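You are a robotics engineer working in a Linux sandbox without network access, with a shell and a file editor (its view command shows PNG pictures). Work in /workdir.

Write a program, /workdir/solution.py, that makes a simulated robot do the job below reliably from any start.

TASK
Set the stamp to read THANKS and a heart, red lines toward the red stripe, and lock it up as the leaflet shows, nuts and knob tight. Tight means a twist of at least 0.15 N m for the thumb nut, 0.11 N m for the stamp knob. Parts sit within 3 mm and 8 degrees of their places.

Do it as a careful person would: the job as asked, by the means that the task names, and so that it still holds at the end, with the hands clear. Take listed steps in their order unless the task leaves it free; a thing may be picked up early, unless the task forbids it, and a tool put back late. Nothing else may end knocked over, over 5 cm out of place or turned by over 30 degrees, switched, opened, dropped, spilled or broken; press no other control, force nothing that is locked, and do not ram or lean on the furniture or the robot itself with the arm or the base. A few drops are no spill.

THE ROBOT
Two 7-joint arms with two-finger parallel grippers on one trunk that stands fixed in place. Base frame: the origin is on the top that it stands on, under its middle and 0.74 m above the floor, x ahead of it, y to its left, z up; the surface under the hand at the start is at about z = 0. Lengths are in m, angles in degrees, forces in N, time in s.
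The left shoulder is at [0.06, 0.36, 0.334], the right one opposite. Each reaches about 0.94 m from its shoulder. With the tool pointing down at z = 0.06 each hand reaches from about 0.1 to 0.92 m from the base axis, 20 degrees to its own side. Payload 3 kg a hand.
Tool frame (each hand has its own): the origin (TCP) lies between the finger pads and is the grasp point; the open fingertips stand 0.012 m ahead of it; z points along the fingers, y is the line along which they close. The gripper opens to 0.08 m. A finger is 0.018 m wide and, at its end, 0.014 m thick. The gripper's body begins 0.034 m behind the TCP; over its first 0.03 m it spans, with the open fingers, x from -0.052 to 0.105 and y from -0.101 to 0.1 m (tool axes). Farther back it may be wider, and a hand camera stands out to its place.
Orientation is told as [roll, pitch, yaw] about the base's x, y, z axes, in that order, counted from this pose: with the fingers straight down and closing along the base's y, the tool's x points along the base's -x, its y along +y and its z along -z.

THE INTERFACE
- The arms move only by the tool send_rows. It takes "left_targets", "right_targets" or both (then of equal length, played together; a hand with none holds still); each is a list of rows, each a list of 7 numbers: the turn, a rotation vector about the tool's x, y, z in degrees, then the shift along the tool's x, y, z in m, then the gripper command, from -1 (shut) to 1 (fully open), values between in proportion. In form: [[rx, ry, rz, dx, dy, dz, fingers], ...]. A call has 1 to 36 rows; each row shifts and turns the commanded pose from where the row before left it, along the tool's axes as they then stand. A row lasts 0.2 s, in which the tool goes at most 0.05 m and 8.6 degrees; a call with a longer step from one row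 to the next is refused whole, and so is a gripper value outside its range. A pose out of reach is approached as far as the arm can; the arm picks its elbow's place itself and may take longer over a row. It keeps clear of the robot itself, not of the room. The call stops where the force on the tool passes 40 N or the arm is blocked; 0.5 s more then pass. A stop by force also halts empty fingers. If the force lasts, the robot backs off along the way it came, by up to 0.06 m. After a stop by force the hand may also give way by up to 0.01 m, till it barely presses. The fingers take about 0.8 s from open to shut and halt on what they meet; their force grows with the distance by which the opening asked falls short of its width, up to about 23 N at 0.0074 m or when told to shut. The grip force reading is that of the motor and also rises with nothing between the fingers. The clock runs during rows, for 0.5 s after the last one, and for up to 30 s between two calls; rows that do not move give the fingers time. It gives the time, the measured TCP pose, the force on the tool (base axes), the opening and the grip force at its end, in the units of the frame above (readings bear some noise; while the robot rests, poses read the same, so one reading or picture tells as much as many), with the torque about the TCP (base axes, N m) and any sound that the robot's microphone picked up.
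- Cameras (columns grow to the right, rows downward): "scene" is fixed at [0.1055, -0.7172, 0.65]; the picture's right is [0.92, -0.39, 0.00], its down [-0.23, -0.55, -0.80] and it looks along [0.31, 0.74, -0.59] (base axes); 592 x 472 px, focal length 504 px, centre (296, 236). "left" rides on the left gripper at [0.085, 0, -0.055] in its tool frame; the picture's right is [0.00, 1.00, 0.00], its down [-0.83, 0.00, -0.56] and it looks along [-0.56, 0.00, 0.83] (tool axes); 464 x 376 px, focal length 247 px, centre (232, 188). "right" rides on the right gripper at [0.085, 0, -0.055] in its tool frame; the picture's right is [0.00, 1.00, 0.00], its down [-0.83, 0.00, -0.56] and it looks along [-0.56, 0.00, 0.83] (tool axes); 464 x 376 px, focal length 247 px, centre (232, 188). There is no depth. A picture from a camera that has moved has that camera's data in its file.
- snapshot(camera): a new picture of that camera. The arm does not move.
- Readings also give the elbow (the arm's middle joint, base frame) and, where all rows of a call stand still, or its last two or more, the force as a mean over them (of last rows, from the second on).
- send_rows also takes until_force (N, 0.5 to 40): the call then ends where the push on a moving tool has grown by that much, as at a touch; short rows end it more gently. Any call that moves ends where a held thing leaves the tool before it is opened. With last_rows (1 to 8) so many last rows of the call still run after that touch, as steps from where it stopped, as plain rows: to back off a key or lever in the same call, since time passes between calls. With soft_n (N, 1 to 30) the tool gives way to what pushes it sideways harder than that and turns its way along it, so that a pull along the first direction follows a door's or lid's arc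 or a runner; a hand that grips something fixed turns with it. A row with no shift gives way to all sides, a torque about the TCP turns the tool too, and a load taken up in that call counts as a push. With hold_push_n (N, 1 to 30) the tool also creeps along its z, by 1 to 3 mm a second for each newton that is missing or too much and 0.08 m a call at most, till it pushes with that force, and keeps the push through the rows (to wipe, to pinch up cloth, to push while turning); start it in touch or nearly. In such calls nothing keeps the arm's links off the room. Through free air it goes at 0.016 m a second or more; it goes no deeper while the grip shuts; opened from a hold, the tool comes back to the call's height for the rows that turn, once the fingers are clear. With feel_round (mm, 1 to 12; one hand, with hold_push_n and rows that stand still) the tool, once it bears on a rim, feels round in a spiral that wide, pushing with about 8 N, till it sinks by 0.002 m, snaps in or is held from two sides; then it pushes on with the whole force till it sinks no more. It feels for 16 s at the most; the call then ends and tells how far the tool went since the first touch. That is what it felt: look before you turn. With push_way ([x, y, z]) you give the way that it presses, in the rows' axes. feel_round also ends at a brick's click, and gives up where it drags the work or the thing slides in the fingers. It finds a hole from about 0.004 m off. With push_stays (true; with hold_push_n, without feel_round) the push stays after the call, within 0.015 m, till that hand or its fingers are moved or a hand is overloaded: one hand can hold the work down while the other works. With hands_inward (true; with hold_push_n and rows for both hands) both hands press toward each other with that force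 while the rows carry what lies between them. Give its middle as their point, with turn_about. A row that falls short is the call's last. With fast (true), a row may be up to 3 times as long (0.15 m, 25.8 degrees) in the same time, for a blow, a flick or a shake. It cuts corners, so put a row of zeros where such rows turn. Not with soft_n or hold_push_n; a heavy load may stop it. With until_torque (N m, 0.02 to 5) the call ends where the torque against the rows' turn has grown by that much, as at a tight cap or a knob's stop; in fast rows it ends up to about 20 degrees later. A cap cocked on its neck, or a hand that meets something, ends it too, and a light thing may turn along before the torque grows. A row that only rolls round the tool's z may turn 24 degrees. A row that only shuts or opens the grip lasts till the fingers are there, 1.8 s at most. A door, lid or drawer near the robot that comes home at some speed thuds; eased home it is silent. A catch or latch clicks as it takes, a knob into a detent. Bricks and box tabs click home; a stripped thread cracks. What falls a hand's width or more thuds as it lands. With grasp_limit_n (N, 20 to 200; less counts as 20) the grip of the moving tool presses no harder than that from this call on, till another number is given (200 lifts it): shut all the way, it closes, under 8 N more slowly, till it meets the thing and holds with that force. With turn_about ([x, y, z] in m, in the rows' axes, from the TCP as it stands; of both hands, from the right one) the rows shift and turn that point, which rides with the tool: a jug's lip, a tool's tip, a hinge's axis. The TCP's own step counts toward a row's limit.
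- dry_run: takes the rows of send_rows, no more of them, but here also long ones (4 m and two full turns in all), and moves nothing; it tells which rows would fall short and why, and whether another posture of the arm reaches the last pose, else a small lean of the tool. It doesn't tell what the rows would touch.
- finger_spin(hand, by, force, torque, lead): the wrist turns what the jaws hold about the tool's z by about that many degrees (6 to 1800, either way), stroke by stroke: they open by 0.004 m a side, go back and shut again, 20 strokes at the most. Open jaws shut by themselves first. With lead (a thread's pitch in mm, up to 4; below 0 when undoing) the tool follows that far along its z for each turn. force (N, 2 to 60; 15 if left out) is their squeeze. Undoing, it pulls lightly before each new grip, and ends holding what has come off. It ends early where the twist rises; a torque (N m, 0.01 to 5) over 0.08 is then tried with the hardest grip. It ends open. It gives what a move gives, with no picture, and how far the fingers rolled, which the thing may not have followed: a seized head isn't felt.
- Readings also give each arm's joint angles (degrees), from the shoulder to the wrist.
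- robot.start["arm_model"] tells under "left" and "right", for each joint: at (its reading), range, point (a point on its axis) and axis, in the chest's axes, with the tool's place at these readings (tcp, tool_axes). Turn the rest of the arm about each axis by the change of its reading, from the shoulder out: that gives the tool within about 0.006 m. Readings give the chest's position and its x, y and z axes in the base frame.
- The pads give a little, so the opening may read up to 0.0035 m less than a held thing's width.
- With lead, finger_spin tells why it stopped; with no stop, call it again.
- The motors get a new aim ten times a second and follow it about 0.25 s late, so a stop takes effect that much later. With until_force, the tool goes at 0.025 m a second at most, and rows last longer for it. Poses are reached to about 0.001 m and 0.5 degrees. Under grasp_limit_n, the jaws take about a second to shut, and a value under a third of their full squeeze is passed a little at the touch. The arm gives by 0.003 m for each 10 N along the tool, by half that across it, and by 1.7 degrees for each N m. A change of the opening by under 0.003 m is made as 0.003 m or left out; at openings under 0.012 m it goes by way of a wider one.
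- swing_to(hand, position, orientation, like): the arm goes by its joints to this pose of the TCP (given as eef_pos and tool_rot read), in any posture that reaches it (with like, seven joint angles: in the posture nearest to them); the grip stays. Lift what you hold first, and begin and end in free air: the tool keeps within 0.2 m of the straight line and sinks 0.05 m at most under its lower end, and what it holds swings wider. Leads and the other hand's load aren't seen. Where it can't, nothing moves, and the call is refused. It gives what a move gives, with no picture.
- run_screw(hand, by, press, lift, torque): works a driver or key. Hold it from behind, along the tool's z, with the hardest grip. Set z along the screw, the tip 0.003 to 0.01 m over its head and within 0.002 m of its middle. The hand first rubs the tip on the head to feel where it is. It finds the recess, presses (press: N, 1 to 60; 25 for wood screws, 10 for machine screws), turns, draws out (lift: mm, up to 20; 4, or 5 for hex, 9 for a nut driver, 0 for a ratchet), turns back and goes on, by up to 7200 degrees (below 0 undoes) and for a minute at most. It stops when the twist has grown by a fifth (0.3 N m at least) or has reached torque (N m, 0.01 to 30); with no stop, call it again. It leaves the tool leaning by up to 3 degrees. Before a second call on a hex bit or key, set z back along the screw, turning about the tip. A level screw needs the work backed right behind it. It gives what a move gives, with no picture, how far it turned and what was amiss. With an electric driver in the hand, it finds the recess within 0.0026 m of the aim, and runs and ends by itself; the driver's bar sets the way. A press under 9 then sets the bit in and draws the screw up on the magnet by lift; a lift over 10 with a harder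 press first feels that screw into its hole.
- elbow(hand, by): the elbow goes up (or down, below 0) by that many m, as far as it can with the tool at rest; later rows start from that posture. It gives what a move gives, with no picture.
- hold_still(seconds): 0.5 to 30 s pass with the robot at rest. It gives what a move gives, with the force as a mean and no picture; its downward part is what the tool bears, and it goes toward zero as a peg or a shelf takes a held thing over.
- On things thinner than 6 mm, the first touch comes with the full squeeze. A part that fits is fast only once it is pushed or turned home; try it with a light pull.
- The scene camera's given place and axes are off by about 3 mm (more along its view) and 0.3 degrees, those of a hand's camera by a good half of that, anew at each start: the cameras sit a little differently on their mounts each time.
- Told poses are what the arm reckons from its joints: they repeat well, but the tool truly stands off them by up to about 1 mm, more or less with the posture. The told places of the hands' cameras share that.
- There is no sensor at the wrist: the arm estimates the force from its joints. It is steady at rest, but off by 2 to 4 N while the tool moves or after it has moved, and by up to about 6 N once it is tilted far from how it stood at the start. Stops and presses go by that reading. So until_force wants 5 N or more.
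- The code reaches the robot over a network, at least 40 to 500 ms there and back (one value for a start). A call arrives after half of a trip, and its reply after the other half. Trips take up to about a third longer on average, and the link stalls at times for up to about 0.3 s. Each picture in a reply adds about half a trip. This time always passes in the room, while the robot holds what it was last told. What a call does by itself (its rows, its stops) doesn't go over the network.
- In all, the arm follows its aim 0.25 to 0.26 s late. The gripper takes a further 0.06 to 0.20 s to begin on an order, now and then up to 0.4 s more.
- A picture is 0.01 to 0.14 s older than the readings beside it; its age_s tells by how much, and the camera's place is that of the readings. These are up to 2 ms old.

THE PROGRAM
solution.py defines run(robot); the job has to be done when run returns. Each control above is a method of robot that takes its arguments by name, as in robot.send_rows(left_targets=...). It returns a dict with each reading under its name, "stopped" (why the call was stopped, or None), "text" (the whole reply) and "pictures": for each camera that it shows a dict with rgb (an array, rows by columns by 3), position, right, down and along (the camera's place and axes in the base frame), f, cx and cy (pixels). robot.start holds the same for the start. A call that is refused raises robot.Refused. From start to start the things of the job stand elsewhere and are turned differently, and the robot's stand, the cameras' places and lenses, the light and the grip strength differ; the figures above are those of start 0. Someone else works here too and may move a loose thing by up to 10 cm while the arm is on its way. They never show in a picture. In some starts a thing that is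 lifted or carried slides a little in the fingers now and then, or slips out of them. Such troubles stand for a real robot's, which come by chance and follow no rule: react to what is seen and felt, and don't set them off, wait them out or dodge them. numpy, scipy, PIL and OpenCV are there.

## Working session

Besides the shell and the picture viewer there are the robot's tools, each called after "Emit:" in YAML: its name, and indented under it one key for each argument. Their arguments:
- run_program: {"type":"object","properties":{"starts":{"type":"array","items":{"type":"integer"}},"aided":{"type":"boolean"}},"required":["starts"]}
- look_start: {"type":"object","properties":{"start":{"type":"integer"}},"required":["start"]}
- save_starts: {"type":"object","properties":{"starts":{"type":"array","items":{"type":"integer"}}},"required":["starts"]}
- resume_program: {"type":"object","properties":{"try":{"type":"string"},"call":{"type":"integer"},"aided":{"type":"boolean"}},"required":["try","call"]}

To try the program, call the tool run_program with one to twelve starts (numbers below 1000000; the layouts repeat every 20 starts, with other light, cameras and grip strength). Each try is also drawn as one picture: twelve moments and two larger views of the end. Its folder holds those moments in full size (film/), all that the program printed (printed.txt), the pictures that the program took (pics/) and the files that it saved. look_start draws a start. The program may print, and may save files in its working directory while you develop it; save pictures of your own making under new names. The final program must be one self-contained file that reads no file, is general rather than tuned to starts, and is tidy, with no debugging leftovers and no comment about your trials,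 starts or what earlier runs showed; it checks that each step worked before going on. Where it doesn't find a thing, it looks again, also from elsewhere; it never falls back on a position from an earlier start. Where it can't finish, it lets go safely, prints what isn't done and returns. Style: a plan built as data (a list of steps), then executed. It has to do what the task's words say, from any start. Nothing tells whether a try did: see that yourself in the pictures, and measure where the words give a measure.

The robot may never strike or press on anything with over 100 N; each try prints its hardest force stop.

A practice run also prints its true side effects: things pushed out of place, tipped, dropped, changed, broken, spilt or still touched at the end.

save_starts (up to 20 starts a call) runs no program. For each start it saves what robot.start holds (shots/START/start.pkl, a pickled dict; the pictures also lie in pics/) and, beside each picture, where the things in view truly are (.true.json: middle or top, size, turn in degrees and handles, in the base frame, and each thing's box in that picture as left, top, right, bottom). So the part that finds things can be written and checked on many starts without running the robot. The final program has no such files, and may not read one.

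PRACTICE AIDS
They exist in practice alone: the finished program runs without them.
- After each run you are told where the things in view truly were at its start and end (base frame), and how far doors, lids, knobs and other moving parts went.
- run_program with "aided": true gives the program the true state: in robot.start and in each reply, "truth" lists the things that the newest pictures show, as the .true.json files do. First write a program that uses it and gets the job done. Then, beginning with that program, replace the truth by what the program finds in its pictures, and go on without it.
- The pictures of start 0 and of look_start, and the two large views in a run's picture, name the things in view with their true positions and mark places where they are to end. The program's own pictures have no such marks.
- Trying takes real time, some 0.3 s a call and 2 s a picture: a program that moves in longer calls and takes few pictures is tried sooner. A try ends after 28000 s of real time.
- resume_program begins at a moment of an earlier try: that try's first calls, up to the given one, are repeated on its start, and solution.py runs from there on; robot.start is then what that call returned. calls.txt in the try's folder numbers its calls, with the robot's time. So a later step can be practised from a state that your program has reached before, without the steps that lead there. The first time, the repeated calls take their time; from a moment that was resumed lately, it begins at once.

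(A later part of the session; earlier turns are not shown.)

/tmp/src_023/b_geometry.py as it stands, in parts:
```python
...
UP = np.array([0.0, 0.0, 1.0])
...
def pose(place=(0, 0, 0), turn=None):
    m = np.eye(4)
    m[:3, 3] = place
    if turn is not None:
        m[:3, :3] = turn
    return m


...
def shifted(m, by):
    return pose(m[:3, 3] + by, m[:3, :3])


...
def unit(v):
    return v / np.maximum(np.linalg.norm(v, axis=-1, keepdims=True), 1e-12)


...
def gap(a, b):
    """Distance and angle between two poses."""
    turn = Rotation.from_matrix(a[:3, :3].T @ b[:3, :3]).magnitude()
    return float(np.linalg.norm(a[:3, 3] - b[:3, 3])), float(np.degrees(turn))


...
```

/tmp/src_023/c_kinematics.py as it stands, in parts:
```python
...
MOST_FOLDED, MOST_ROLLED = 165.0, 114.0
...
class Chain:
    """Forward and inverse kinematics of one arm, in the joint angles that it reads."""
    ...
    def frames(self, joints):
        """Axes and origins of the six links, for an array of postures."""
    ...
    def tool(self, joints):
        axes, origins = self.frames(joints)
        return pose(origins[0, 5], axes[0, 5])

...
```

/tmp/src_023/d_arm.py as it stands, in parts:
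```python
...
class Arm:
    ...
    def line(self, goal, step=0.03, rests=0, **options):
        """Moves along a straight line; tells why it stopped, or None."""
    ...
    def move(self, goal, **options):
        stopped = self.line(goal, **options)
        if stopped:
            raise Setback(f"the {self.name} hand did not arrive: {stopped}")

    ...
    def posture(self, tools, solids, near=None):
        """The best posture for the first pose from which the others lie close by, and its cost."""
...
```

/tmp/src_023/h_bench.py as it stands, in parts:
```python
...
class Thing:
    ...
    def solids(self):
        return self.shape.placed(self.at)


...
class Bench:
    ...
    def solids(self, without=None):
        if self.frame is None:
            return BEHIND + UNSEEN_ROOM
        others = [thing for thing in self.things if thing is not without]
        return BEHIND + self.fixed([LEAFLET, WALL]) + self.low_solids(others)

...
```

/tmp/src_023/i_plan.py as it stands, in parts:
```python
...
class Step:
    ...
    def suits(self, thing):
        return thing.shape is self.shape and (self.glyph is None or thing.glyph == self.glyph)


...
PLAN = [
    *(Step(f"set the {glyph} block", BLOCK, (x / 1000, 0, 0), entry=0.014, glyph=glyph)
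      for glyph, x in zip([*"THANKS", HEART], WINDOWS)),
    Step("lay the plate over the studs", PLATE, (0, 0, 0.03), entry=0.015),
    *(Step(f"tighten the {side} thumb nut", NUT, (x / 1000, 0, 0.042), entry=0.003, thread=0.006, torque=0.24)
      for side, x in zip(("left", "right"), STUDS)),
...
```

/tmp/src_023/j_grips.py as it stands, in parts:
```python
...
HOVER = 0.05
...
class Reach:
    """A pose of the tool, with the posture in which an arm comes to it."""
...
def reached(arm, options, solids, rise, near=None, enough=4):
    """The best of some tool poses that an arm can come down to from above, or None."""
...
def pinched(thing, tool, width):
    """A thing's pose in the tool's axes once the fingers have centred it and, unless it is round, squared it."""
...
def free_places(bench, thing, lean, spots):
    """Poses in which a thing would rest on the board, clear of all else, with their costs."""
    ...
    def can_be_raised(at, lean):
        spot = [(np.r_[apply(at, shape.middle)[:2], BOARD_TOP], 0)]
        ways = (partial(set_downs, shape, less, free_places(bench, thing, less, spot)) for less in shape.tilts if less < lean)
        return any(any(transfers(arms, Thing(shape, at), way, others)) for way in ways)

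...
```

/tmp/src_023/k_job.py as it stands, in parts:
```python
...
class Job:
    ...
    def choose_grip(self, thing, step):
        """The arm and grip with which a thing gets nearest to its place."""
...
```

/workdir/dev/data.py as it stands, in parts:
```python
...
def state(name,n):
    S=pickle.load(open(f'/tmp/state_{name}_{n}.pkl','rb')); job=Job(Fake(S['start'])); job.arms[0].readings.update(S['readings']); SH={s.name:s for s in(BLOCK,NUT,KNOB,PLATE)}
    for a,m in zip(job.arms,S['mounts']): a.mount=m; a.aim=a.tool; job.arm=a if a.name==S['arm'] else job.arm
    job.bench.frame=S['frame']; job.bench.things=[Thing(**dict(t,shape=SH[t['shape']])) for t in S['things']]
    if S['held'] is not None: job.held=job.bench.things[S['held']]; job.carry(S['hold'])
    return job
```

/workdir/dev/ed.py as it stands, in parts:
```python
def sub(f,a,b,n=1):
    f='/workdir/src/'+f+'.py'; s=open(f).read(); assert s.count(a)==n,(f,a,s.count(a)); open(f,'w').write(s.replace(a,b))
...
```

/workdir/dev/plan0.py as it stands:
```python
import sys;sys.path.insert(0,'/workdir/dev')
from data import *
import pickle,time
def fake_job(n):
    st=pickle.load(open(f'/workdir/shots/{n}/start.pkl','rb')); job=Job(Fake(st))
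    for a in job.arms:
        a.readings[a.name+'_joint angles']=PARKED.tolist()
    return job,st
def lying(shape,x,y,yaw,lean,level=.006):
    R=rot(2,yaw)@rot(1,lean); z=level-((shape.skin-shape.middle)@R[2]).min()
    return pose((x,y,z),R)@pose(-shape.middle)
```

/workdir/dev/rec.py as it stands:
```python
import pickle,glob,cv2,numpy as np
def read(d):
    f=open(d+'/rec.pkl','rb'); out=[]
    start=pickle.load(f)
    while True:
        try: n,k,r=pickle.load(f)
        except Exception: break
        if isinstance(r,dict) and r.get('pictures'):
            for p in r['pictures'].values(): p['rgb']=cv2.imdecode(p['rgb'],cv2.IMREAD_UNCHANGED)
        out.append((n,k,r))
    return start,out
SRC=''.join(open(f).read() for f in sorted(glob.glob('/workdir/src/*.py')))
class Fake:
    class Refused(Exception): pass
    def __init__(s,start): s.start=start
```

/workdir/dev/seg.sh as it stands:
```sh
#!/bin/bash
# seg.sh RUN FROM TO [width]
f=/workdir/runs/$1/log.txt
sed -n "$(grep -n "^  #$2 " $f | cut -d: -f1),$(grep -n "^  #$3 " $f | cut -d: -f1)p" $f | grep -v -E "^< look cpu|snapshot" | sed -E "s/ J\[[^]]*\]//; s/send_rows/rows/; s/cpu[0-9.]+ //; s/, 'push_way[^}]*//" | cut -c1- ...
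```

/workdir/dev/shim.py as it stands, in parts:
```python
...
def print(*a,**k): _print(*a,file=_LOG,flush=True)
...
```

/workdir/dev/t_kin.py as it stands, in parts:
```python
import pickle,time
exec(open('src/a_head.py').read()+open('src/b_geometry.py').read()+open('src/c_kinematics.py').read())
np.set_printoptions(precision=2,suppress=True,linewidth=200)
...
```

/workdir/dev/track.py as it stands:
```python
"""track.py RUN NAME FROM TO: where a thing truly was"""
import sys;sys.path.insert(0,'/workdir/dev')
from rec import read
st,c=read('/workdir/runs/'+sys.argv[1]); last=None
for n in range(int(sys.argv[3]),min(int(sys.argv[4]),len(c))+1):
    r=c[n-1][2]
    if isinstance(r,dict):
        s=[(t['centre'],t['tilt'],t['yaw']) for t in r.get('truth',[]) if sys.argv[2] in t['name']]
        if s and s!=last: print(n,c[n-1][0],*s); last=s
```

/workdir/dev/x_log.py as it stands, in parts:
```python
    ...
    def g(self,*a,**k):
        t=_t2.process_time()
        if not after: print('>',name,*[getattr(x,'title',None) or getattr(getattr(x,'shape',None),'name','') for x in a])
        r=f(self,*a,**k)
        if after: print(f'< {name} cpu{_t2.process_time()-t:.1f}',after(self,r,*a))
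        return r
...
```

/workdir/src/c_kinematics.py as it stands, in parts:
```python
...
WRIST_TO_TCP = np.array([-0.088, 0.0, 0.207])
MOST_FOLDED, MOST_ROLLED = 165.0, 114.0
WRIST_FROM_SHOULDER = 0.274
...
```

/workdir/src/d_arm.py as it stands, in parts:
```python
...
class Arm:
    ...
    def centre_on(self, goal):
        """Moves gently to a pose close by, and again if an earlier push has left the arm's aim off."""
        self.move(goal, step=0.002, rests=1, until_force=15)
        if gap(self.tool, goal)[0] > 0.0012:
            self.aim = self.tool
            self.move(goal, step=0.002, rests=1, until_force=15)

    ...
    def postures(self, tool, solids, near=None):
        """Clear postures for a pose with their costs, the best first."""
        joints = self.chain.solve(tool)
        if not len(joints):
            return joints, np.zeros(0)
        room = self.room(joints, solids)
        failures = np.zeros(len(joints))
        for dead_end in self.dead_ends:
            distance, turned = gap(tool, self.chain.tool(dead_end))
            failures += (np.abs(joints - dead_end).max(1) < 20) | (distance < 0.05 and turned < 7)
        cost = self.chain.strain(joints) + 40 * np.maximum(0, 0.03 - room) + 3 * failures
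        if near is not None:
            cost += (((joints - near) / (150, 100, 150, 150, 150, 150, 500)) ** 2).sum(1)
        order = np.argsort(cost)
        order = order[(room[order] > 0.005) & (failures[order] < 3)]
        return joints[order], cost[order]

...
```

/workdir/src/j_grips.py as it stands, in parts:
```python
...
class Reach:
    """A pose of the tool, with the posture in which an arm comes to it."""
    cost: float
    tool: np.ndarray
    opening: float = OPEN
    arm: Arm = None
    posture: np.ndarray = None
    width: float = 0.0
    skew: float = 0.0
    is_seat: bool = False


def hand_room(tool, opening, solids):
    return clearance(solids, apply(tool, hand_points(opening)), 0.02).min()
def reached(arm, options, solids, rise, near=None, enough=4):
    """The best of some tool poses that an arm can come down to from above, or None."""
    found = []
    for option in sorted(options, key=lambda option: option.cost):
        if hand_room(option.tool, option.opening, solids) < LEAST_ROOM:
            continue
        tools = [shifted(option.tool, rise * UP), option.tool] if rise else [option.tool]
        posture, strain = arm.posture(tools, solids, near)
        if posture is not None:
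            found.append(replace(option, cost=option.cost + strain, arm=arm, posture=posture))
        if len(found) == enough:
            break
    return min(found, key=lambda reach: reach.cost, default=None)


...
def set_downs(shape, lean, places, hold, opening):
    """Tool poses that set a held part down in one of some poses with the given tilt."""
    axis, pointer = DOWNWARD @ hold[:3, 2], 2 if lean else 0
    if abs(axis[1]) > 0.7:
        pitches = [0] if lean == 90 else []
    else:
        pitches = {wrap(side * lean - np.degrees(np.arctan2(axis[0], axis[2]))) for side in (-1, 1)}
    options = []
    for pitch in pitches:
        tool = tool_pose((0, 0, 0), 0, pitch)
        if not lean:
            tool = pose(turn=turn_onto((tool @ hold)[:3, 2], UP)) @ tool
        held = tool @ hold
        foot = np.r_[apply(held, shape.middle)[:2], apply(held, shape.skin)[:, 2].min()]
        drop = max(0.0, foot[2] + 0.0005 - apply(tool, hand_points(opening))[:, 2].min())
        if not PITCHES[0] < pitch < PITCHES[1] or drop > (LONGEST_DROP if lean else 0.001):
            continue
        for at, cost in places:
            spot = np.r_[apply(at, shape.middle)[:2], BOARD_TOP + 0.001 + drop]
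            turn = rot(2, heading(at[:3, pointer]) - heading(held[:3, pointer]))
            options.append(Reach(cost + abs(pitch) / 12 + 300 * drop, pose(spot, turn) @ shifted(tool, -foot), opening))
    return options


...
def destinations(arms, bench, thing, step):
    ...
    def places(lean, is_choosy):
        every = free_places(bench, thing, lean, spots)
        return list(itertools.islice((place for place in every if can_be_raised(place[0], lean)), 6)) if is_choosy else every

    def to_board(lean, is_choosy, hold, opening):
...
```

```bash
cd /workdir; cat > dev/t_ref6.py <<'E'
from t_ref2 import *
def ang(a,b): return np.degrees(np.arccos(np.clip((unit(a)*unit(b)).sum(-1),-1,1)))
def more(r):
    c=Chain(r['model'],np.array(r['chest'])); J=np.linspace(r['a'],r['b'] if r['got'] is None else r['got'],40); ax,o=c.frames(J); R=ax[:,5]
    u=R[:,2,:]; s=np.linspace(0,1,40)[:,None]; lin=unit((1-s)*u[0]+s*u[-1])
    f=dict(timed=ang(u,lin).max(),geo=ang(u[:,None],lin[None]).min(1).max(),tri=(ang(u,u[0])+ang(u,u[-1])).max()-ang(u[0],u[-1]),
      over0=ang(u,u[0]).max()-ang(u[0],u[-1]),over1=np.maximum(ang(u,u[0]),ang(u,u[-1])).max()-ang(u[0],u[-1]),tmin=np.minimum(ang(u,u[0]),ang(u,u[-1])).max()-ang(u[0],u[-1])/2,
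      wr=np.linalg.norm(o[:,3]-c.shoulder,axis=1)[-1]*1000,tend=ang(u[0],u[-1]))
    return f
H=[r for r in rows if r['w']<.07]
F=[more(r) for r in H]; keep=[i for i,f in enumerate(F) if f['wr']>280]
y=np.array([H[i]['ref'] for i in keep])
print(len(keep),y.sum())
for k in F[0]:
    x=np.array([F[i][k] for i in keep]); print(k,round((x[y][:,None]>x[~y]).mean(),3),np.percentile(x[y],[0,5,10,25,50]).round(1),np.percentile(x[~y],[50,90,97,99,100]).round(1))
x=np.array([F[i]['geo'] for i in keep])
for lo,hi in zip([0,1,2,3,4,5,6,8,10,12,15,20,30],[1,2,3,4,5,6,8,10,12,15,20,30,99]):
    m=(x>=lo)&(x<hi); print(lo,hi,'ref',y[m].sum(),'ok',(~y[m]).sum())
for i in keep:
    r,f=H[i],F[i]
    if (r['ref'] and f['geo']<4) or (not r['ref'] and f['geo']>10): print(r['run'],r['n'],r['ref'],r['a'].round().astype(int).tolist(),r['b'].round().astype(int).tolist(),' '.join(f'{k}{v:.0f}' for k,v in f.items()),r['dt'] and round(r['dt'],1))
print('empty, by wr of the end')
E=[(more(r)['wr'],r['ref']) for r in rows if r['w']>=.07]; E=np.array(E)
for lo in (265,272,274,276,278,280,285): m=(E[:,0]>=lo)&(E[:,0]<lo+(2 if 270<lo<280 else 5)); print(lo,E[m,1].sum(),m.sum())
E
python3 dev/t_ref6.py | sed 's/, /,/g' | cut -c1-190 | head -75
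```

```text
1109 99
timed 0.961 [ 2.5  4.   5.1 10.1 15.4] [ 0.3  5.6 13.  32.2 45.3]
geo 0.948 [ 0.5  2.2  3.4  6.3 13.7] [ 0.3  5.2 12.9 32.2 44.3]
tri 0.941 [ 0.   1.4  2.5  6.3 15.6] [ 0.2  3.5 13.  26.4 31.4]
over0 0.387 [0. 0. 0. 0. 0.] [ 0.   1.   2.6  7.3 15.6]
over1 0.654 [0.  0.  0.  0.  1.1] [ 0.   1.1  2.8  7.4 15.6]
tmin 0.87 [-0.7 -0.2  0.4  1.6  5.4] [ 0.1  1.6  6.3 12.5 15.7]
wr 0.254 [285.7 291.8 291.8 291.8 297. ] [390.  556.6 630.9 669.4 701.6]
tend 0.845 [ 0.1  0.3  1.9  7.1 23.6] [ 0.5 34.5 57.4 75.6 90. ]
0 1 ref 2 ok 735
1 2 ref 3 ok 103
2 3 ref 3 ok 34
3 4 ref 5 ok 21
4 5 ref 5 ok 10
5 6 ref 6 ok 12
6 8 ref 2 ok 24
8 10 ref 5 ok 28
10 12 ref 7 ok 11
12 15 ref 16 ok 8
15 20 ref 16 ok 7
20 30 ref 7 ok 6
30 99 ref 22 ok 11
018_start4 341 False [30,72,62,79,-63,58,-194] [22,16,30,132,-5,43,33] timed16 geo16 tri31 over016 over116 tmin16 wr442 tend0 7.6
019_start0 111 False [31,29,23,104,9,64,49] [38,31,23,117,8,36,-99] timed19 geo19 tri15 over00 over10 tmin7 wr511 tend40 6.6
019_start0 113 False [37,31,24,117,8,36,-99] [39,40,18,99,9,57,49] timed20 geo19 tri15 over00 over10 tmin7 wr583 tend40 5.1
019_start0 115 False [40,40,18,99,10,57,49] [32,39,26,108,17,46,-121] timed27 geo27 tri21 over00 over10 tmin10 wr546 tend54 7.2
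019_start0 125 False [29,36,29,110,16,48,-120] [11,24,27,133,25,77,23] timed44 geo43 tri28 over00 over11 tmin12 wr435 tend90 4.7
019_start1 320 False [43,70,39,52,-8,87,-50] [37,74,37,55,15,92,57] timed17 geo16 tri6 over00 over10 tmin2 wr700 tend75 3.4
019_start13 330 False [29,41,33,109,7,50,-122] [46,55,24,75,7,91,35] timed38 geo38 tri27 over00 over10 tmin13 wr657 tend77 5.6
019_start14 101 True [19,-5,-31,160,-128,-17,-42] [22,-5,-7,160,-67,1,-42] timed3 geo3 tri2 over00 over10 tmin1 wr292 tend7 None
019_start14 104 True [19,-5,-31,160,-128,-17,-42] [50,12,-10,148,6,20,-55] timed12 geo4 tri7 over00 over13 tmin-0 wr356 tend21 None
019_start14 105 True [19,-5,-31,160,-128,-17,-42] [36,-6,-21,160,-62,2,-48] timed4 geo4 tri3 over00 over10 tmin2 wr292 tend6 None
019_start2 129 False [46,27,30,125,-28,78,-94] [56,30,18,124,-20,88,-1] timed11 geo11 tri3 over00 over10 tmin1 wr479 tend70 3.1
019_start7 306 False [40,38,23,119,-10,3,-24] [23,49,40,102,17,43,71] timed24 geo23 tri13 over00 over10 tmin7 wr572 tend66 3.7
019_start8 104 True [32,13,-45,153,-152,-20,22] [24,-7,-22,160,-83,0,-15] timed4 geo1 tri0 over00 over10 tmin-0 wr292 tend26 None
019_start9 145 True [24,6,-10,160,106,-5,-63] [-15,15,42,151,149,-20,-95] timed3 geo3 tri1 over00 over10 tmin0 wr342 tend13 None
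019_start9 168 False [-101,55,69,163,142,-2,-61] [-115,33,115,160,93,7,-96] timed25 geo25 tri10 over00 over10 tmin4 wr291 tend90 4.5
019_start9 240 False [-40,14,-13,154,64,58,13] [-22,0,-3,160,41,48,-77] timed14 geo14 tri5 over00 over10 tmin2 wr292 tend64 7.7
019_start9 276 False [3,11,-1,151,26,61,-79] [-2,19,1,144,26,75,9] timed10 geo10 tri3 over00 over10 tmin1 wr378 tend69 3.2
019_start9 429 False [35,50,24,88,11,66,49] [46,59,17,65,4,94,-151] timed38 geo37 tri27 over00 over10 tmin13 wr680 tend76 8.0
021_start44 42 False [53,25,-7,127,-36,28,-73] [37,22,26,133,13,37,51] timed14 geo14 tri29 over014 over114 tmin14 wr433 tend0 9.2
021_start45 352 False [62,35,5,109,-33,70,-27] [38,33,21,111,3,70,-157] timed33 geo33 tri21 over00 over10 tmin10 wr536 tend75 6.5
021_start45 361 False [36,32,22,111,3,72,-156] [64,35,4,109,-33,70,-27] timed33 geo33 tri21 over00 over10 tmin10 wr544 tend75 4.6
021_start45 378 False [63,35,4,108,-32,70,-27] [38,33,21,111,3,71,-157] timed33 geo33 tri21 over00 over10 tmin10 wr537 tend76 6.4
021_start48 97 True [-6,-6,-7,160,-107,-19,-32] [-2,11,35,156,14,10,-73] timed10 geo2 tri1 over00 over11 tmin-0 wr312 tend30 None
021_start48 99 True [-6,-11,-7,160,-112,-21,-31] [-3,3,36,157,17,16,-73] timed12 geo2 tri4 over00 over12 tmin-1 wr309 tend33 None
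021_start48 101 True [-8,-16,-6,159,-117,-24,-30] [-1,-12,10,160,-61,-9,-52] timed3 geo2 tri3 over01 over11 tmin1 wr292 tend4 None
021_start48 106 True [-9,-10,15,160,-70,-13,-49] [-8,11,39,157,9,10,-69] timed5 geo3 tri1 over00 over10 tmin-0 wr310 tend39 None
021_start50 328 False [34,64,46,68,-22,82,-71] [37,72,37,56,12,89,57] timed22 geo21 tri10 over00 over10 tmin4 wr699 tend73 3.8
021_start51 370 False [37,56,30,84,14,48,76] [41,57,27,76,13,72,-125] timed37 geo37 tri26 over00 over10 tmin12 wr656 tend76 7.3
021_start52 166 False [29,39,24,106,1,64,-148] [51,52,15,83,-6,106,9] timed45 geo44 tri30 over00 over11 tmin14 wr634 tend90 5.7
021_start55 307 False [-13,-67,18,161,-101,3,14] [16,-20,25,160,-45,66,5] timed18 geo16 tri11 over00 over10 tmin5 wr291 tend43 3.0
021_start55 341 False [3,6,19,156,22,44,-90] [-16,14,16,157,54,64,11] timed19 geo18 tri7 over00 over10 tmin3 wr309 tend73 3.7
021_start57 349 False [40,65,45,69,-34,96,17] [38,55,32,80,-3,86,-143] timed37 geo37 tri26 over00 over10 tmin13 wr644 tend76 5.7
021_start58 378 False [34,47,38,97,-40,68,-189] [41,68,26,55,4,110,33] timed43 geo39 tri30 over00 over13 tmin13 wr699 tend76 6.7
021_start59 153 True [14,-5,42,160,112,-22,-20] [18,-9,35,160,66,-3,-26] timed3 geo2 tri2 over00 over10 tmin1 wr292 tend6 None
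022_start41 363 False [-7,5,0,161,37,50,13] [0,-2,7,160,14,51,-85] timed11 geo10 tri4 over00 over10 tmin1 wr292 tend51 4.8
022_start43 139 False [-16,12,20,148,48,53,-63] [-22,22,20,141,46,66,21] timed10 geo10 tri3 over00 over10 tmin1 wr394 tend68 3.5
022_start44 42 False [53,25,-7,126,-37,28,-72] [36,22,27,133,13,37,51] timed14 geo14 tri28 over014 over114 tmin14 wr435 tend0 6.3
022_start45 238 False [69,55,-19,84,-18,25,67] [58,46,-1,88,-6,50,-43] timed15 geo14 tri10 over00 over10 tmin4 wr621 tend36 4.1
022_start45 239 False [57,46,1,88,-7,50,-42] [46,47,15,87,3,74,-153] timed16 geo15 tri11 over00 over10 tmin5 wr624 tend36 3.5
022_start45 316 False [58,35,10,108,-36,72,-25] [36,39,34,105,-35,82,-106] timed11 geo11 tri4 over00 over10 tmin2 wr558 tend57 4.8
022_start45 317 False [37,38,33,106,-34,82,-106] [18,52,55,103,-39,91,-187] timed13 geo13 tri5 over00 over10 tmin2 wr569 tend58 2.8
022_start47 317 False [31,42,31,120,-7,0,-36] [19,53,44,101,17,44,69] timed29 geo29 tri16 over00 over10 tmin7 wr573 tend76 4.0
022_start48 92 False [71,-68,-98,160,-65,99,36] [66,9,-20,151,-8,59,-9] timed12 geo12 tri24 over012 over112 tmin12 wr340 tend0 7.9
022_start54 213 False [-29,26,-2,129,30,71,14] [-14,13,2,143,18,62,-79] timed10 geo10 tri3 over00 over10 tmin1 wr386 tend61 5.4
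022_start58 234 False [2,7,3,157,69,32,-149] [-1,12,-1,144,37,58,-68] timed10 geo10 tri4 over00 over10 tmin2 wr376 tend49 3.1
022_start58 235 False [-1,12,0,145,37,58,-68] [-2,28,1,125,24,83,13] timed11 geo10 tri3 over00 over10 tmin1 wr473 tend67 2.6
022_start58 414 False [2,11,-29,162,68,63,7] [17,-10,-20,160,31,42,-89] timed25 geo25 tri13 over00 over10 tmin6 wr292 tend74 6.4
028_start102 307 False [-2,13,-14,153,-2,64,-5] [22,-3,-7,160,1,56,-95] timed13 geo12 tri4 over00 over10 tmin1 wr292 tend60 4.2
028_start109 171 False [-22,7,2,156,30,48,-69] [-10,19,9,144,24,75,11] timed10 geo10 tri3 over00 over10 tmin1 wr378 tend63 2.6
028_start109 241 False [-40,14,-13,154,64,58,13] [-22,0,-2,160,41,48,-77] timed14 geo14 tri5 over00 over10 tmin2 wr292 tend63 5.6
028_start109 397 False [40,50,18,84,13,71,44] [36,51,23,84,15,74,-133] timed38 geo38 tri27 over00 over10 tmin13 wr631 tend76 6.7
028_start128 93 False [68,-68,-91,160,-60,102,36] [54,3,-8,152,-10,64,-7] timed12 geo12 tri23 over011 over111 tmin11 wr339 tend0 3.7
028_start184 42 False [55,25,-9,126,-35,28,-73] [39,21,24,134,16,37,49] timed14 geo14 tri28 over014 over114 tmin14 wr431 tend0 7.0
```

```bash
cd /workdir; python3 dev/t_ref6.py | tail -8; python3 dev/dig.py runs/028_start49 | grep 'K block' | cut -c400-2400; python3 dev/track.py 028_start49 'letter k' 120 490 2>&1 | cut -c1-150 | head -30
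```

```text
empty, by wr of the end
265 0.0 0
272 0.0 0
274 0.0 3
276 0.0 3
278 0.0 9
280 0.0 23
285 10.0 63
REF REF REF REF REF !#217 the left arm finds no clear way put_back REF !#222 the left arm did not arrive: stopped (left hand) L0 [#316 s0.47 -1,0,-0 0d] [#318 s0.42 -0,-0,5 0d] set_down REF REF !#324 the left arm did not arrive: stopped (left hand) L0 set_down REF REF REF REF REF !#376 the left arm finds no clear way set_down REF REF REF REF REF !#392 the left arm finds no clear way set_down REF REF REF REF REF !#408 the left arm finds no clear way put_back REF L0 set_down REF REF REF REF REF !#4 stopped: it failed too often
120 snapshot ([0.368, 0.518, 0.009], 90, 33.0)
138 send_rows ([0.369, 0.518, 0.01], 90, 34.0)
140 send_rows ([0.369, 0.518, 0.059], 90, 33.0)
143 swing_to ([0.4, 0.527, 0.097], 91, 28.0)
145 swing_to ([0.41, 0.481, 0.1], 93, -32.0)
147 swing_to ([0.413, 0.484, 0.129], 94, -27.0)
149 swing_to ([0.413, 0.485, 0.159], 95, -24.0)
155 swing_to ([0.408, 0.446, 0.15], 100, -51.0)
157 swing_to ([0.408, 0.446, 0.18], 101, -48.0)
162 swing_to ([0.403, 0.406, 0.157], 108, -93.0)
164 swing_to ([0.401, 0.386, 0.149], 108, -115.0)
166 swing_to ([0.402, 0.386, 0.179], 110, -111.0)
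168 swing_to ([0.402, 0.386, 0.209], 110, -109.0)
171 swing_to ([0.369, 0.518, 0.057], 90, 33.0)
172 send_rows ([0.368, 0.518, 0.009], 90, 33.0)
185 send_rows ([0.368, 0.518, 0.059], 90, 33.0)
188 swing_to ([0.389, 0.522, 0.096], 91, 27.0)
190 swing_to ([0.403, 0.477, 0.106], 90, 0.0)
192 swing_to ([0.403, 0.478, 0.135], 89, 4.0)
194 swing_to ([0.403, 0.478, 0.164], 89, 6.0)
206 swing_to ([0.407, 0.4, 0.127], 91, -3.0)
208 swing_to ([0.401, 0.38, 0.126], 93, -10.0)
209 swing_to ([0.391, 0.36, 0.112], 93, -17.0)
210 swing_to ([0.391, 0.343, 0.1], 92, -22.0)
212 swing_to ([0.395, 0.345, 0.132], 91, -19.0)
213 swing_to ([0.407, 0.337, 0.108], 89, -22.0)
215 swing_to ([0.413, 0.34, 0.14], 89, -19.0)
216 swing_to ([0.41, 0.339, 0.125], 89, -20.0)
217 swing_to ([0.407, 0.337, 0.108], 89, -22.0)
219 send_rows ([0.406, 0.337, 0.108], 89, -22.0)
```

```bash
cd /workdir; cat dev/t_plan3.py; cat dev/state.py; cat dev/ed.py
```

```text
import sys;sys.path.insert(0,'/workdir/dev')
from plan0 import *
import json
def layout(n):
    T={}
    for c in('scene','left','right'):
        for t in json.load(open(f'/workdir/shots/{n}/pics/000_{c}.true.json'))['things']: T[(t['name'],tuple(t['centre']))]=t
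    return list(T.values())
def simulate(job,thing,step):
    """plays the transfers without physics"""
    out=''
    for k in range(6):
        t=time.time()
        try: g=job.choose_grip(thing,step)
        except Setback: return out+' FAIL'
        hold=pinched(thing,g.tool,g.width); sol=job.bench.solids(thing)
        for d in job.destinations:
            r=reached(g.arm,d(hold,g.opening),sol,HOVER,g.posture)
            if r: break
        thing.at=r.tool@hold; out+=f" {g.arm.name[0]}{angle(g.tool[:3,2],-UP):.0f}>{angle(r.tool[:3,2],-UP):.0f}(t{tilt(thing.at):.0f},{time.time()-t:.0f}s)"
        if r.is_seat: return out
        thing.at=shifted(thing.at,-.001*UP)
    return out+' LOOP'
if __name__=='__main__':
  rng=np.random.default_rng(int(sys.argv[1]))
  for n in map(int,sys.argv[3:]):
    job,st=fake_job(n); b=job.bench; L=layout(n); fr=[t for t in L if 'frame' in t['name']]
    if not fr: continue
    b.frame=pose((*fr[0]['centre'][:2],.006),rot(2,-90))
    base=[Thing(BLOCK,BLOCK.resting(np.r_[t['centre'][:2],.006],0,t['yaw'])) for t in L if 'block' in t['name']]
    for kind in sys.argv[2].split(','):
        shape,step={'b':(BLOCK,PLAN[rng.integers(7)]),'n':(NUT,PLAN[8]),'k':(KNOB,PLAN[10])}[kind[0]]
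        while True:
            at=shape.resting(apply(b.frame,(rng.uniform(-.35,.35),rng.uniform(-.17,.11),0)),int(kind[1:]),rng.uniform(0,360))
            b.things=list(base if shape is BLOCK else base[:2])
            if clearance(b.obstacles(None),apply(at,shape.skin),table=False).min()>.005: break
        th=Thing(shape,at,glyph=step.glyph,sharpness=1); b.things.append(th); p=apply(inverse(b.frame),th.middle)
        print(n,kind,p[:2].round(2),simulate(job,th,step),flush=True)
"""state.py SRC RUN N... : replays and pickles the bench before call N+1"""
import sys,glob,pickle;sys.path.insert(0,'/workdir/dev')
from rec import read
src,d=sys.argv[1:3]; stops=list(map(int,sys.argv[3:]))
exec(''.join(open(f).read() for f in sorted(glob.glob(src+'/*.py'))))
class End(BaseException): pass
def dump(n):
    pickle.dump(dict(start=R.start,readings={k:v for k,v in job.arms[0].readings.items() if k!='pictures'},frame=job.bench.frame,mounts=[a.mount for a in job.arms],arm=job.arm and job.arm.name,
      things=[dict(shape=t.shape.name,at=t.at,doubt=t.doubt,glyph=t.glyph,sharpness=t.sharpness,is_loose=t.is_loose) for t in job.bench.things],held=job.held and job.bench.things.index(job.held),hold=job.hold),open(f'/tmp/state_{d.split("/")[-1]}_{n}.pkl','wb'))
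    sys.stderr.write(f'{n}: '+' '.join(f"{t.glyph or t.shape.name}@{t.middle.round(3).tolist()}t{tilt(t.at):.0f}".replace(' ','') for t in job.bench.things if t.is_loose)+'\n')
class Replay:
    class Refused(Exception): pass
    def __init__(s,d): s.start,s.calls=read(d); s.n=0
    def __getattr__(s,name):
        def f(**k):
            if s.n in stops: dump(s.n)
            if s.n>=min(len(s.calls),max(stops)): raise End
            n,kk,r=s.calls[s.n]; s.n+=1
            if n!=name: print('diverged at',s.n); raise End
            if isinstance(r,str): raise s.Refused(r)
            s.last=r; return r
        return f
R=Replay(d); job=Job(R); Job=lambda r:job
try: run(R)
except End: pass
def sub(f,a,b,n=1):
    f='/workdir/src/'+f+'.py'; s=open(f).read(); assert s.count(a)==n,(f,a,s.count(a)); open(f,'w').write(s.replace(a,b))
def between(f,a,b,new):
    f='/workdir/src/'+f+'.py'; s=open(f).read(); i=s.index(a); j=s.index(b,i); open(f,'w').write(s[:i]+new+s[j:])
```

```bash
cd /workdir; for p in 49:222 49:324 109:91 155:91 183:309 183:291 111:313; do s=${p%:*}; n=${p#*:}; echo "== $s"; grep -E "^  #($((n-2))|$((n-1))|$n) " runs/028_start$s/log.txt | grep -v snapshot | cut -c1-360; grep -A1 -E "^  #$n " runs/028_start$s/log.txt | tail -1 | cut -c1-400; done; cat runs/028_start49/printed.txt | tail -12
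```

```text
== 49
  #220 swing_to left REFUSED it found no way there; nothing moved [0.368 0.518 0.07 ] [ 51.  19. -65. 160.  57.  21. -35.]
  #221 swing_to l t377 [0.42,0.4391,0.1218] [-2.3,1.7,-2.1] F[-1.1,-1.8,-1.0] w0.0288 J[54,-9,-71,160,-16,26,-4] dJ2  
  #222 swing_to l t380 [0.379,0.5052,0.076] [-0.4,0.0,28.4] F[-0.1,0.5,-0.4] w0.0 J[50,14,-64,161,47,18,-30] dJ11  ['stopped (left hand): the held thing left the tool; the commanded pose is now the measured one']
set the K block: the left arm did not arrive: stopped (left hand): the held thing left the tool; the commanded pose is now the measured one
== 49
  #322 swing_to left REFUSED it found no way there; nothing moved [0.373 0.32  0.082] [  82.  -54.  -98.  163.  -85.   54. -119.]
  #323 swing_to l t624 [0.4177,0.4035,0.1338] [-1.3,-0.4,-84.8] F[-1.2,-1.9,-1.0] w0.0288 J[61,-22,-77,160,-41,33,-63] dJ2  
  #324 swing_to l t625 [0.4116,0.382,0.126] [-0.7,-0.2,-114.7] F[-1.0,-0.5,0.7] w0.0 J[69,-31,-85,160,-56,39,-79] dJ2  ['heard: thud', 'stopped (left hand): the held thing left the tool; the commanded pose is now the measured one']
set the K block: the left arm did not arrive: stopped (left hand): the held thing left the tool; the commanded pose is now the measured one
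== 109
  #89 send_rows l t164 [0.4604,0.4255,0.0859] [0.1,0.2,46.6] F[0.4,0.7,-0.8] w0.0174 J[0,8,-9,155,4,18,34]  
  #91 swing_to l t167 [0.4658,0.3838,0.0857] [0.1,0.2,27.8] F[0.3,-0.1,1.0] w0.0 J[1,8,-4,155,2,18,23] dJ76  ['stopped (left hand): the held thing left the tool; the commanded pose is now the measured one']
set the A block: the left arm did not arrive: stopped (left hand): the held thing left the tool; the commanded pose is now the measured one
== 155
  #89 send_rows r t175 [0.195,0.1129,0.0857] [-0.1,0.1,-115.7] F[-1.0,-0.7,-0.3] w0.0173 J[53,19,19,138,-14,24,-160]  
  #91 swing_to r t178 [0.2174,0.1002,0.085] [-0.2,0.0,-134.2] F[-0.1,0.3,0.1] w0.0 J[54,18,16,140,-12,24,-146] dJ110  ['stopped (right hand): the held thing left the tool; the commanded pose is now the measured one']
set the A block: the right arm did not arrive: stopped (right hand): the held thing left the tool; the commanded pose is now the measured one
== 183
  #307 send_rows l t720 [0.3024,-0.2286,0.0707] [-0.1,0.0,-22.3] F[-0.3,-0.6,-0.8] w0.0214 J[54,38,15,107,-15,37,55]  
  #309 swing_to l t722 [0.3185,-0.2034,0.0833] [-0.1,-0.5,-22.8] F[0.7,-2.6,0.4] w0.0 J[52,34,14,111,-14,36,52] dJ12  ['stopped (left hand): the held thing left the tool; the commanded pose is now the measured one']
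tighten the right thumb nut: the left arm did not arrive: stopped (left hand): the held thing left the tool; the commanded pose is now the measured one
== 183
  #290 send_rows r t688 [0.302,-0.2285,0.0748] [-0.5,29.9,37.3] F[0.9,-1.2,1.6] w0.0228 J[52,6,-21,158,-2,47,-5]  
  #291 send_rows r t690 [0.3023,-0.2288,0.0339] [-0.5,29.9,37.4] F[0.5,-0.4,3.5] w0.0 J[51,14,-19,157,2,39,-8] {'until_force': 10} ['stopped in row 8 (right hand): the held thing left the tool; the commanded pose is now the measured one']
tighten the right thumb nut: the right hand did not arrive: stopped in row 8 (right hand): the held thing left the tool; the commanded pose is now the measured one
== 111
  #311 send_rows l t748 [0.3496,-0.1283,0.0614] [-1.2,0.3,-1.4] F[8.4,0.5,3.3] w0.0217 J[43,30,15,123,-14,28,67] {'hold_push_n': 6, 'feel_round': 2, 'push_way': [-0.003936324611743009, 0.015351032684469842, 0.9998744176865779]} ['the left tool went since the first touch: [-0.0022, -0.0012, -0.0003]']
  #312 send_rows l t750 [0.3497,-0.1283,0.0613] [-1.1,0.4,-1.4] F[3.7,-0.5,-0.3] w0.0308 J[43,30,15,123,-14,28,67]  
  #313 send_rows l t751 [0.3485,-0.1268,0.0595] [-0.3,0.4,-2.6] F[0.1,-2.2,0.8] w0.0308 J[43,30,15,123,-15,28,67] {'until_force': 15} 
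tighten the right thumb nut: the left hand did not arrive: fell short
```

```bash
cd /workdir; bash dev/seg.sh 028_start183 256 322 200 | cut -c1-200 | head -90
```

```text
  #256 rows l t610 [0.3521,0.0487,0.097] [-0.1,-0.1,-178.4] F[-0.6,-0.8,0.5] w0.0796  
< shows_in_place True
done: tighten the left thumb nut
> do tighten the right thumb nut
  #258 swing_to l t614 [0.3316,-0.3854,0.081] [-0.1,24.0,90.0] F[-1.5,-0.4,-0.2] w0.0796 dJ2  
< find nut@[0.332,-0.434,0.007]t0| thumb nut err(tool) [-0.2 -0.3  0.5] tilt 0.0/0 yaw 0.1/-148.0
> take nut tighten the right thumb nut
< choose_grip left cost6.9 open0.038 z0.0160 lean20
  #260 swing_to l t621 [0.3321,-0.4341,0.0653] [-0.2,-20.0,-89.9] F[-1.5,-2.5,-0.9] w0.0796 dJ4  
  #262 rows l t625 [0.3321,-0.434,0.0653] [-0.1,-20.0,-89.9] F[-1.5,-2.4,-0.8] w0.0374  
  #263 rows l t626 [0.3317,-0.4333,0.0504] [-0.1,-20.0,-89.9] F[-2.5,-2.6,-0.8] w0.0374  
  #264 rows l t629 [0.3313,-0.4331,0.0159] [-0.1,-20.0,-89.9] F[-1.6,-2.2,0.4] w0.0374 {'until_force': 8} 
  #265 rows l t631 [0.3313,-0.4331,0.0159] [-0.1,-20.0,-89.9] F[-1.5,-2.2,0.4] w0.0  
  #266 rows l t632 [0.3324,-0.4336,0.0158] [-0.1,-20.0,-89.9] F[-1.6,-2.3,-0.2] w0.0381  
tighten the right thumb nut: the fingers missed the nut
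> recover
  #267 rows l t634 [0.332,-0.4333,0.085] [-0.1,-20.0,-89.9] F[-1.9,-3.1,-2.5] w0.0381  
  #268 rows l t636 [0.3319,-0.4335,0.0852] [-0.1,-20.0,-89.9] F[-2.4,-3.3,-2.1] w0.0799  
  #269 swing_to l t640 [0.3313,-0.3859,0.0814] [-0.2,23.9,89.8] F[-2.1,-2.6,0.3] w0.0799 dJ3  
  #271 swing_to l t644 [0.3324,-0.3865,0.1108] [-0.2,23.9,89.9] F[-2.3,-3.1,1.1] w0.0799 dJ0  
  #272 swing_to l t652 [0.3085,-0.3957,0.0911] [-2.0,43.8,57.2] F[-0.3,-2.6,-1.1] w0.0799 dJ3  
  #273 swing_to l t653 [0.3075,-0.3957,0.0609] [-0.1,43.9,59.7] F[-1.3,-1.7,-1.4] w0.0799 dJ1  
< find nut@[0.274,-0.457,0.006]t0| thumb nut err(tool) [-0.3 -0.2  0.4] tilt 0.0/0 yaw -0.1/-148.0
> take nut tighten the right thumb nut
< choose_grip right cost11.5 open0.038 z0.0170 lean30
  #275 swing_to l t658 [0.3555,0.1002,0.2112] [-10.5,18.7,20.5] F[-0.8,-2.4,1.5] w0.0799 dJ1  
  #276 swing_to l t662 [0.3983,0.5952,0.3603] [-0.2,0.2,0.0] F[-1.6,-3.4,-1.5] w0.0799 dJ2  
  #277 swing_to r t664 [0.3403,-0.528,0.2145] [14.4,12.0,24.4] F[0.9,-0.1,2.4] w0.0796 dJ2  
  #278 swing_to r t667 [0.2739,-0.4571,0.0675] [0.1,29.8,-22.5] F[1.0,0.2,1.5] w0.0796 dJ3  
  #280 rows r t671 [0.2736,-0.4571,0.0674] [0.1,29.9,-22.5] F[1.3,0.2,1.4] w0.0374  
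  #281 rows r t672 [0.2738,-0.4562,0.0519] [0.1,29.9,-22.5] F[0.6,-0.7,2.3] w0.0374  
  #282 rows r t676 [0.2749,-0.457,0.0176] [0.1,29.9,-22.5] F[0.8,-0.8,1.3] w0.0374 {'until_force': 8} 
  #283 rows r t677 [0.2749,-0.457,0.0175] [0.1,29.9,-22.5] F[1.0,-0.8,1.0] w0.0228  
  hold support 0.76 moved [ 0.2 -0.   0.1] 0.1deg
< look_at_hold [-8.  -0.  15.6] ax[29.8  0.1] | thumb nut err(tool) [-0.6 -0.6  0.3] tilt 0.1/0 yaw -0.1/-148.0
  #285 rows r t680 [0.2747,-0.4573,0.0674] [0.1,29.9,-22.5] F[0.3,-1.1,-0.1] w0.0228  
  hold support 0.59 moved [ 0.  -0.3  0. ] 0.4deg
< look_at_hold [-8.  -0.3 15.6] ax[29.8 -0.3] | thumb nut err(tool) [ 0.3 -0.4 -0.3] tilt 0.4/0 yaw -0.1/-148.0
> set_down 
  #287 swing_to r t684 [0.3199,-0.3375,0.0764] [8.6,28.9,20.9] F[0.8,-0.6,1.8] w0.0228 dJ4  
  #288 swing_to r t686 [0.302,-0.2284,0.0747] [-0.5,29.9,37.3] F[0.8,-1.3,2.1] w0.0228 dJ2  
  hold support 0.77 moved [0.  0.  0.1] 0.1deg
< look_at_hold [-7.9 -0.3 15.7] ax[29.9 -0.4] | thumb nut err(tool) [0.3 0.  0.6] tilt 0.0/0 yaw 60.0/-88.0
  #290 rows r t688 [0.302,-0.2285,0.0748] [-0.5,29.9,37.3] F[0.9,-1.2,1.6] w0.0228  
  #291 rows r t690 [0.3023,-0.2288,0.0339] [-0.5,29.9,37.4] F[0.5,-0.4,3.5] w0.0 {'until_force': 10} ['stopped in row 8 (right hand): the held thing left the tool; the commanded pose is now the measur
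tighten the right thumb nut: the right hand did not arrive: stopped in row 8 (right hand): the held thing left the tool; the commanded pose is now the measured one
> recover
  #292 rows r t692 [0.3023,-0.2294,0.0842] [-0.5,29.8,37.3] F[1.2,0.1,0.7] w0.0  
  #293 rows r t694 [0.3025,-0.2293,0.0844] [-0.5,29.9,37.3] F[0.9,0.2,0.5] w0.0796  
  #294 swing_to r t695 [0.3414,-0.2295,0.1779] [0.2,24.0,-0.1] F[0.1,-0.3,1.0] w0.0796 dJ1  
  #296 swing_to r t698 [0.3465,-0.2297,0.0903] [-0.1,24.0,0.2] F[1.0,-1.2,2.4] w0.0796 dJ8  
< find nut@[0.302,-0.229,0.012]t0| thumb nut err(tool) [ 0.1 -0.1  0.6] tilt 0.0/0 yaw -0.0/-81.0
> take nut tighten the right thumb nut
< choose_grip left cost2.0 open0.038 z0.0200 lean0
  #298 swing_to r t703 [0.3977,-0.5962,0.3611] [0.2,-0.1,-0.1] F[1.5,-0.6,0.4] w0.0796 dJ1  
  #299 swing_to l t705 [0.3638,0.1731,0.2277] [0.8,1.2,-15.9] F[-0.5,-2.3,1.6] w0.0799 dJ0  
  #300 swing_to l t708 [0.3023,-0.2296,0.0699] [-0.1,0.0,-22.3] F[-0.9,0.0,1.0] w0.0799 dJ2  
  #302 rows l t712 [0.3018,-0.2296,0.0702] [-0.1,0.0,-22.4] F[0.5,-0.5,1.0] w0.0381  
  #303 rows l t713 [0.3022,-0.2294,0.0556] [-0.1,0.0,-22.4] F[-1.2,-1.4,1.4] w0.0381  
  #304 rows l t716 [0.3021,-0.229,0.0208] [-0.1,0.0,-22.4] F[-0.1,-2.4,1.1] w0.0381 {'until_force': 8} 
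  #305 rows l t717 [0.3021,-0.2289,0.0207] [-0.1,0.0,-22.4] F[-0.3,-2.2,0.8] w0.0214  
  hold support 0.92 moved [-0.4  0.1 -0. ] 0.1deg
< look_at_hold [-0.2  0.1 14.7] ax[-0.1 -0.2] | thumb nut err(tool) [-0.3  0.2  0.5] tilt 0.1/0 yaw -0.0/-89.0
  #307 rows l t720 [0.3024,-0.2286,0.0707] [-0.1,0.0,-22.3] F[-0.3,-0.6,-0.8] w0.0214  
  hold support 0.92 moved [-0.   0.1  0. ] 0.2deg
< look_at_hold [-0.2  0.2 14.7] ax[-0.2 -0.3] | thumb nut err(tool) [0.5 0.2 0.5] tilt 0.3/0 yaw 0.1/-89.0
> seat tighten the right thumb nut 
  #309 swing_to l t722 [0.3185,-0.2034,0.0833] [-0.1,-0.5,-22.8] F[0.7,-2.6,0.4] w0.0 dJ12  ['stopped (left hand): the held thing left the tool; the commanded pose is now the measured one']
tighten the right thumb nut: the left arm did not arrive: stopped (left hand): the held thing left the tool; the commanded pose is now the measured one
> recover
  #310 rows l t722 [0.3162,-0.2046,0.0818] [-0.1,-0.3,-22.9] F[1.0,-3.0,0.5] w0.0  
  #311 rows l t724 [0.3162,-0.2046,0.0817] [-0.1,-0.3,-23.0] F[0.9,-3.0,0.5] w0.0799  
  #312 swing_to l t726 [0.3607,-0.2025,0.1752] [-0.1,23.9,0.0] F[2.1,1.7,-0.1] w0.0799 dJ0  
  #314 swing_to l t728 [0.3521,-0.219,0.0885] [-0.1,24.0,-0.1] F[0.7,-0.6,1.1] w0.0799 dJ0  
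< find nut@[0.304,-0.219,0.012]t0| thumb nut err(tool) [ 0.6 -0.5  0.8] tilt 0.0/0 yaw 0.0/-90.0
> take nut tighten the right thumb nut
< choose_grip left cost1.2 open0.038 z0.0200 lean0
  #316 swing_to l t732 [0.3045,-0.2199,0.0708] [0.0,0.0,22.5] F[0.7,-1.2,-1.1] w0.0799 dJ1  
  #318 rows l t735 [0.3053,-0.2199,0.0707] [0.1,0.0,22.4] F[-0.1,-1.3,-1.1] w0.0374  
  #319 rows l t736 [0.3051,-0.2196,0.0554] [0.1,0.1,22.4] F[-0.6,-2.2,1.3] w0.0374  
  #320 rows l t739 [0.3056,-0.2195,0.0204] [0.1,0.0,22.4] F[-0.1,-3.6,-0.3] w0.0374 {'until_force': 8} 
  #321 rows l t740 [0.3056,-0.2195,0.0203] [0.1,0.0,22.4] F[-0.1,-3.4,-0.4] w0.0214  
```

```bash
cd /workdir; cat > /tmp/e1.py <<'E'
import sys;sys.path.insert(0,'/workdir/dev')
from ed import *
sub('d_arm','''        self.move(goal, step=0.002, rests=1, until_force=15)
        if gap(self.tool, goal)[0] > 0.0012:
''','''        if self.line(goal, step=0.002, rests=1, until_force=15) or gap(self.tool, goal)[0] > 0.0012:
''')
sub('d_arm','(np.abs(joints - dead_end).max(1) < 20)','(np.abs(joints - dead_end)[:, :6].max(1) < 20)')
sub('c_kinematics','MOST_FOLDED, MOST_ROLLED = 165.0, 114.0','MOST_FOLDED, MOST_FOLDED_WITH_LOAD, MOST_ROLLED = 165.0, 160.0, 114.0')
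sub('j_grips','''    is_seat: bool = False

''','''    is_seat: bool = False
    most_folded: float = MOST_FOLDED

''')
sub('j_grips','        if posture is not None:\n','        if posture is not None and posture[3] < option.most_folded:\n')
sub('j_grips','''            options.append(Reach(cost + abs(pitch) / 12 + 300 * drop, pose(spot, turn) @ shifted(tool, -foot), opening))
''','''            options.append(Reach(cost + abs(pitch) / 12 + 300 * drop, pose(spot, turn) @ shifted(tool, -foot),
                                 opening, most_folded=MOST_FOLDED_WITH_LOAD))
''')
sub('j_grips','''        every = free_places(bench, thing, lean, spots)
        return list(itertools.islice((place for place in every if can_be_raised(place[0], lean)), 6)) if is_choosy else every
''','''        if not is_choosy:
            return free_places(bench, thing, lean, spots)
        good = ((place for place in free_places(bench, thing, lean, [spot]) if can_be_raised(place[0], lean))
                for spot in spots)
        return list(itertools.islice((place for here in good for place in itertools.islice(here, 3)), 12))
''')
E
python3 /tmp/e1.py; python3 dev/state.py /tmp/src_023 runs/028_start49 130; cat > dev/t_k49.py <<'E'
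import sys;sys.path.insert(0,'/workdir/dev')
from t_plan3 import *
from data import state
job=state('028_start49',130); step=PLAN[4]; th=[t for t in job.bench.things if t.is_loose and step.suits(t)][0]
for k in range(3):
    t=time.time(); g=job.choose_grip(th,step); hold=pinched(th,g.tool,g.width); sol=job.bench.solids(th)
    for d in job.destinations:
        r=reached(g.arm,d(hold,g.opening),sol,HOVER,g.posture)
        if r: break
    print(g.arm.name,g.width,g.posture.round(),r.posture.round(),r.tool[:3,3].round(2),round(time.time()-t)); th.at=shifted(r.tool@hold,-.001*UP)
    if r.is_seat: break
E
OMP_NUM_THREADS=1 python3 dev/t_k49.py
```

```text
done: set the T block
done: set the H block
done: set the A block
done: set the N block
left 0.03 [ 58.  26. -70. 159.  67.  27. -41.] [ 83.  25. -72. 159.  63.  27. -47.] [0.41 0.38 0.03] 11
left 0.018 [   1.   10.  -16.  153.   58.   45. -157.] [  2.  15.  -2. 147.  27.  71.   9.] [0.32 0.28 0.04] 1
right 0.018 [ 41.  49.  33.  92. -33.  49. -33.] [   6.   37.   46.  121.  -43.   40. -189.] [0.4  0.09 0.04] 0130: nut@[0.327,0.006,0.013]t0 nut@[0.378,-0.274,0.01]t48 plate@[0.323,-0.125,0.015]t0 E@[0.456,0.293,0.021]t0 K@[0.369,0.518,0.009]t90 heart@[0.334,0.529,0.009]t90 R@[0.316,0.414,0.021]t0 S@[0.453,0.503,0.015]t0 knob@[0.508,-0.207,0.022]t76
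```

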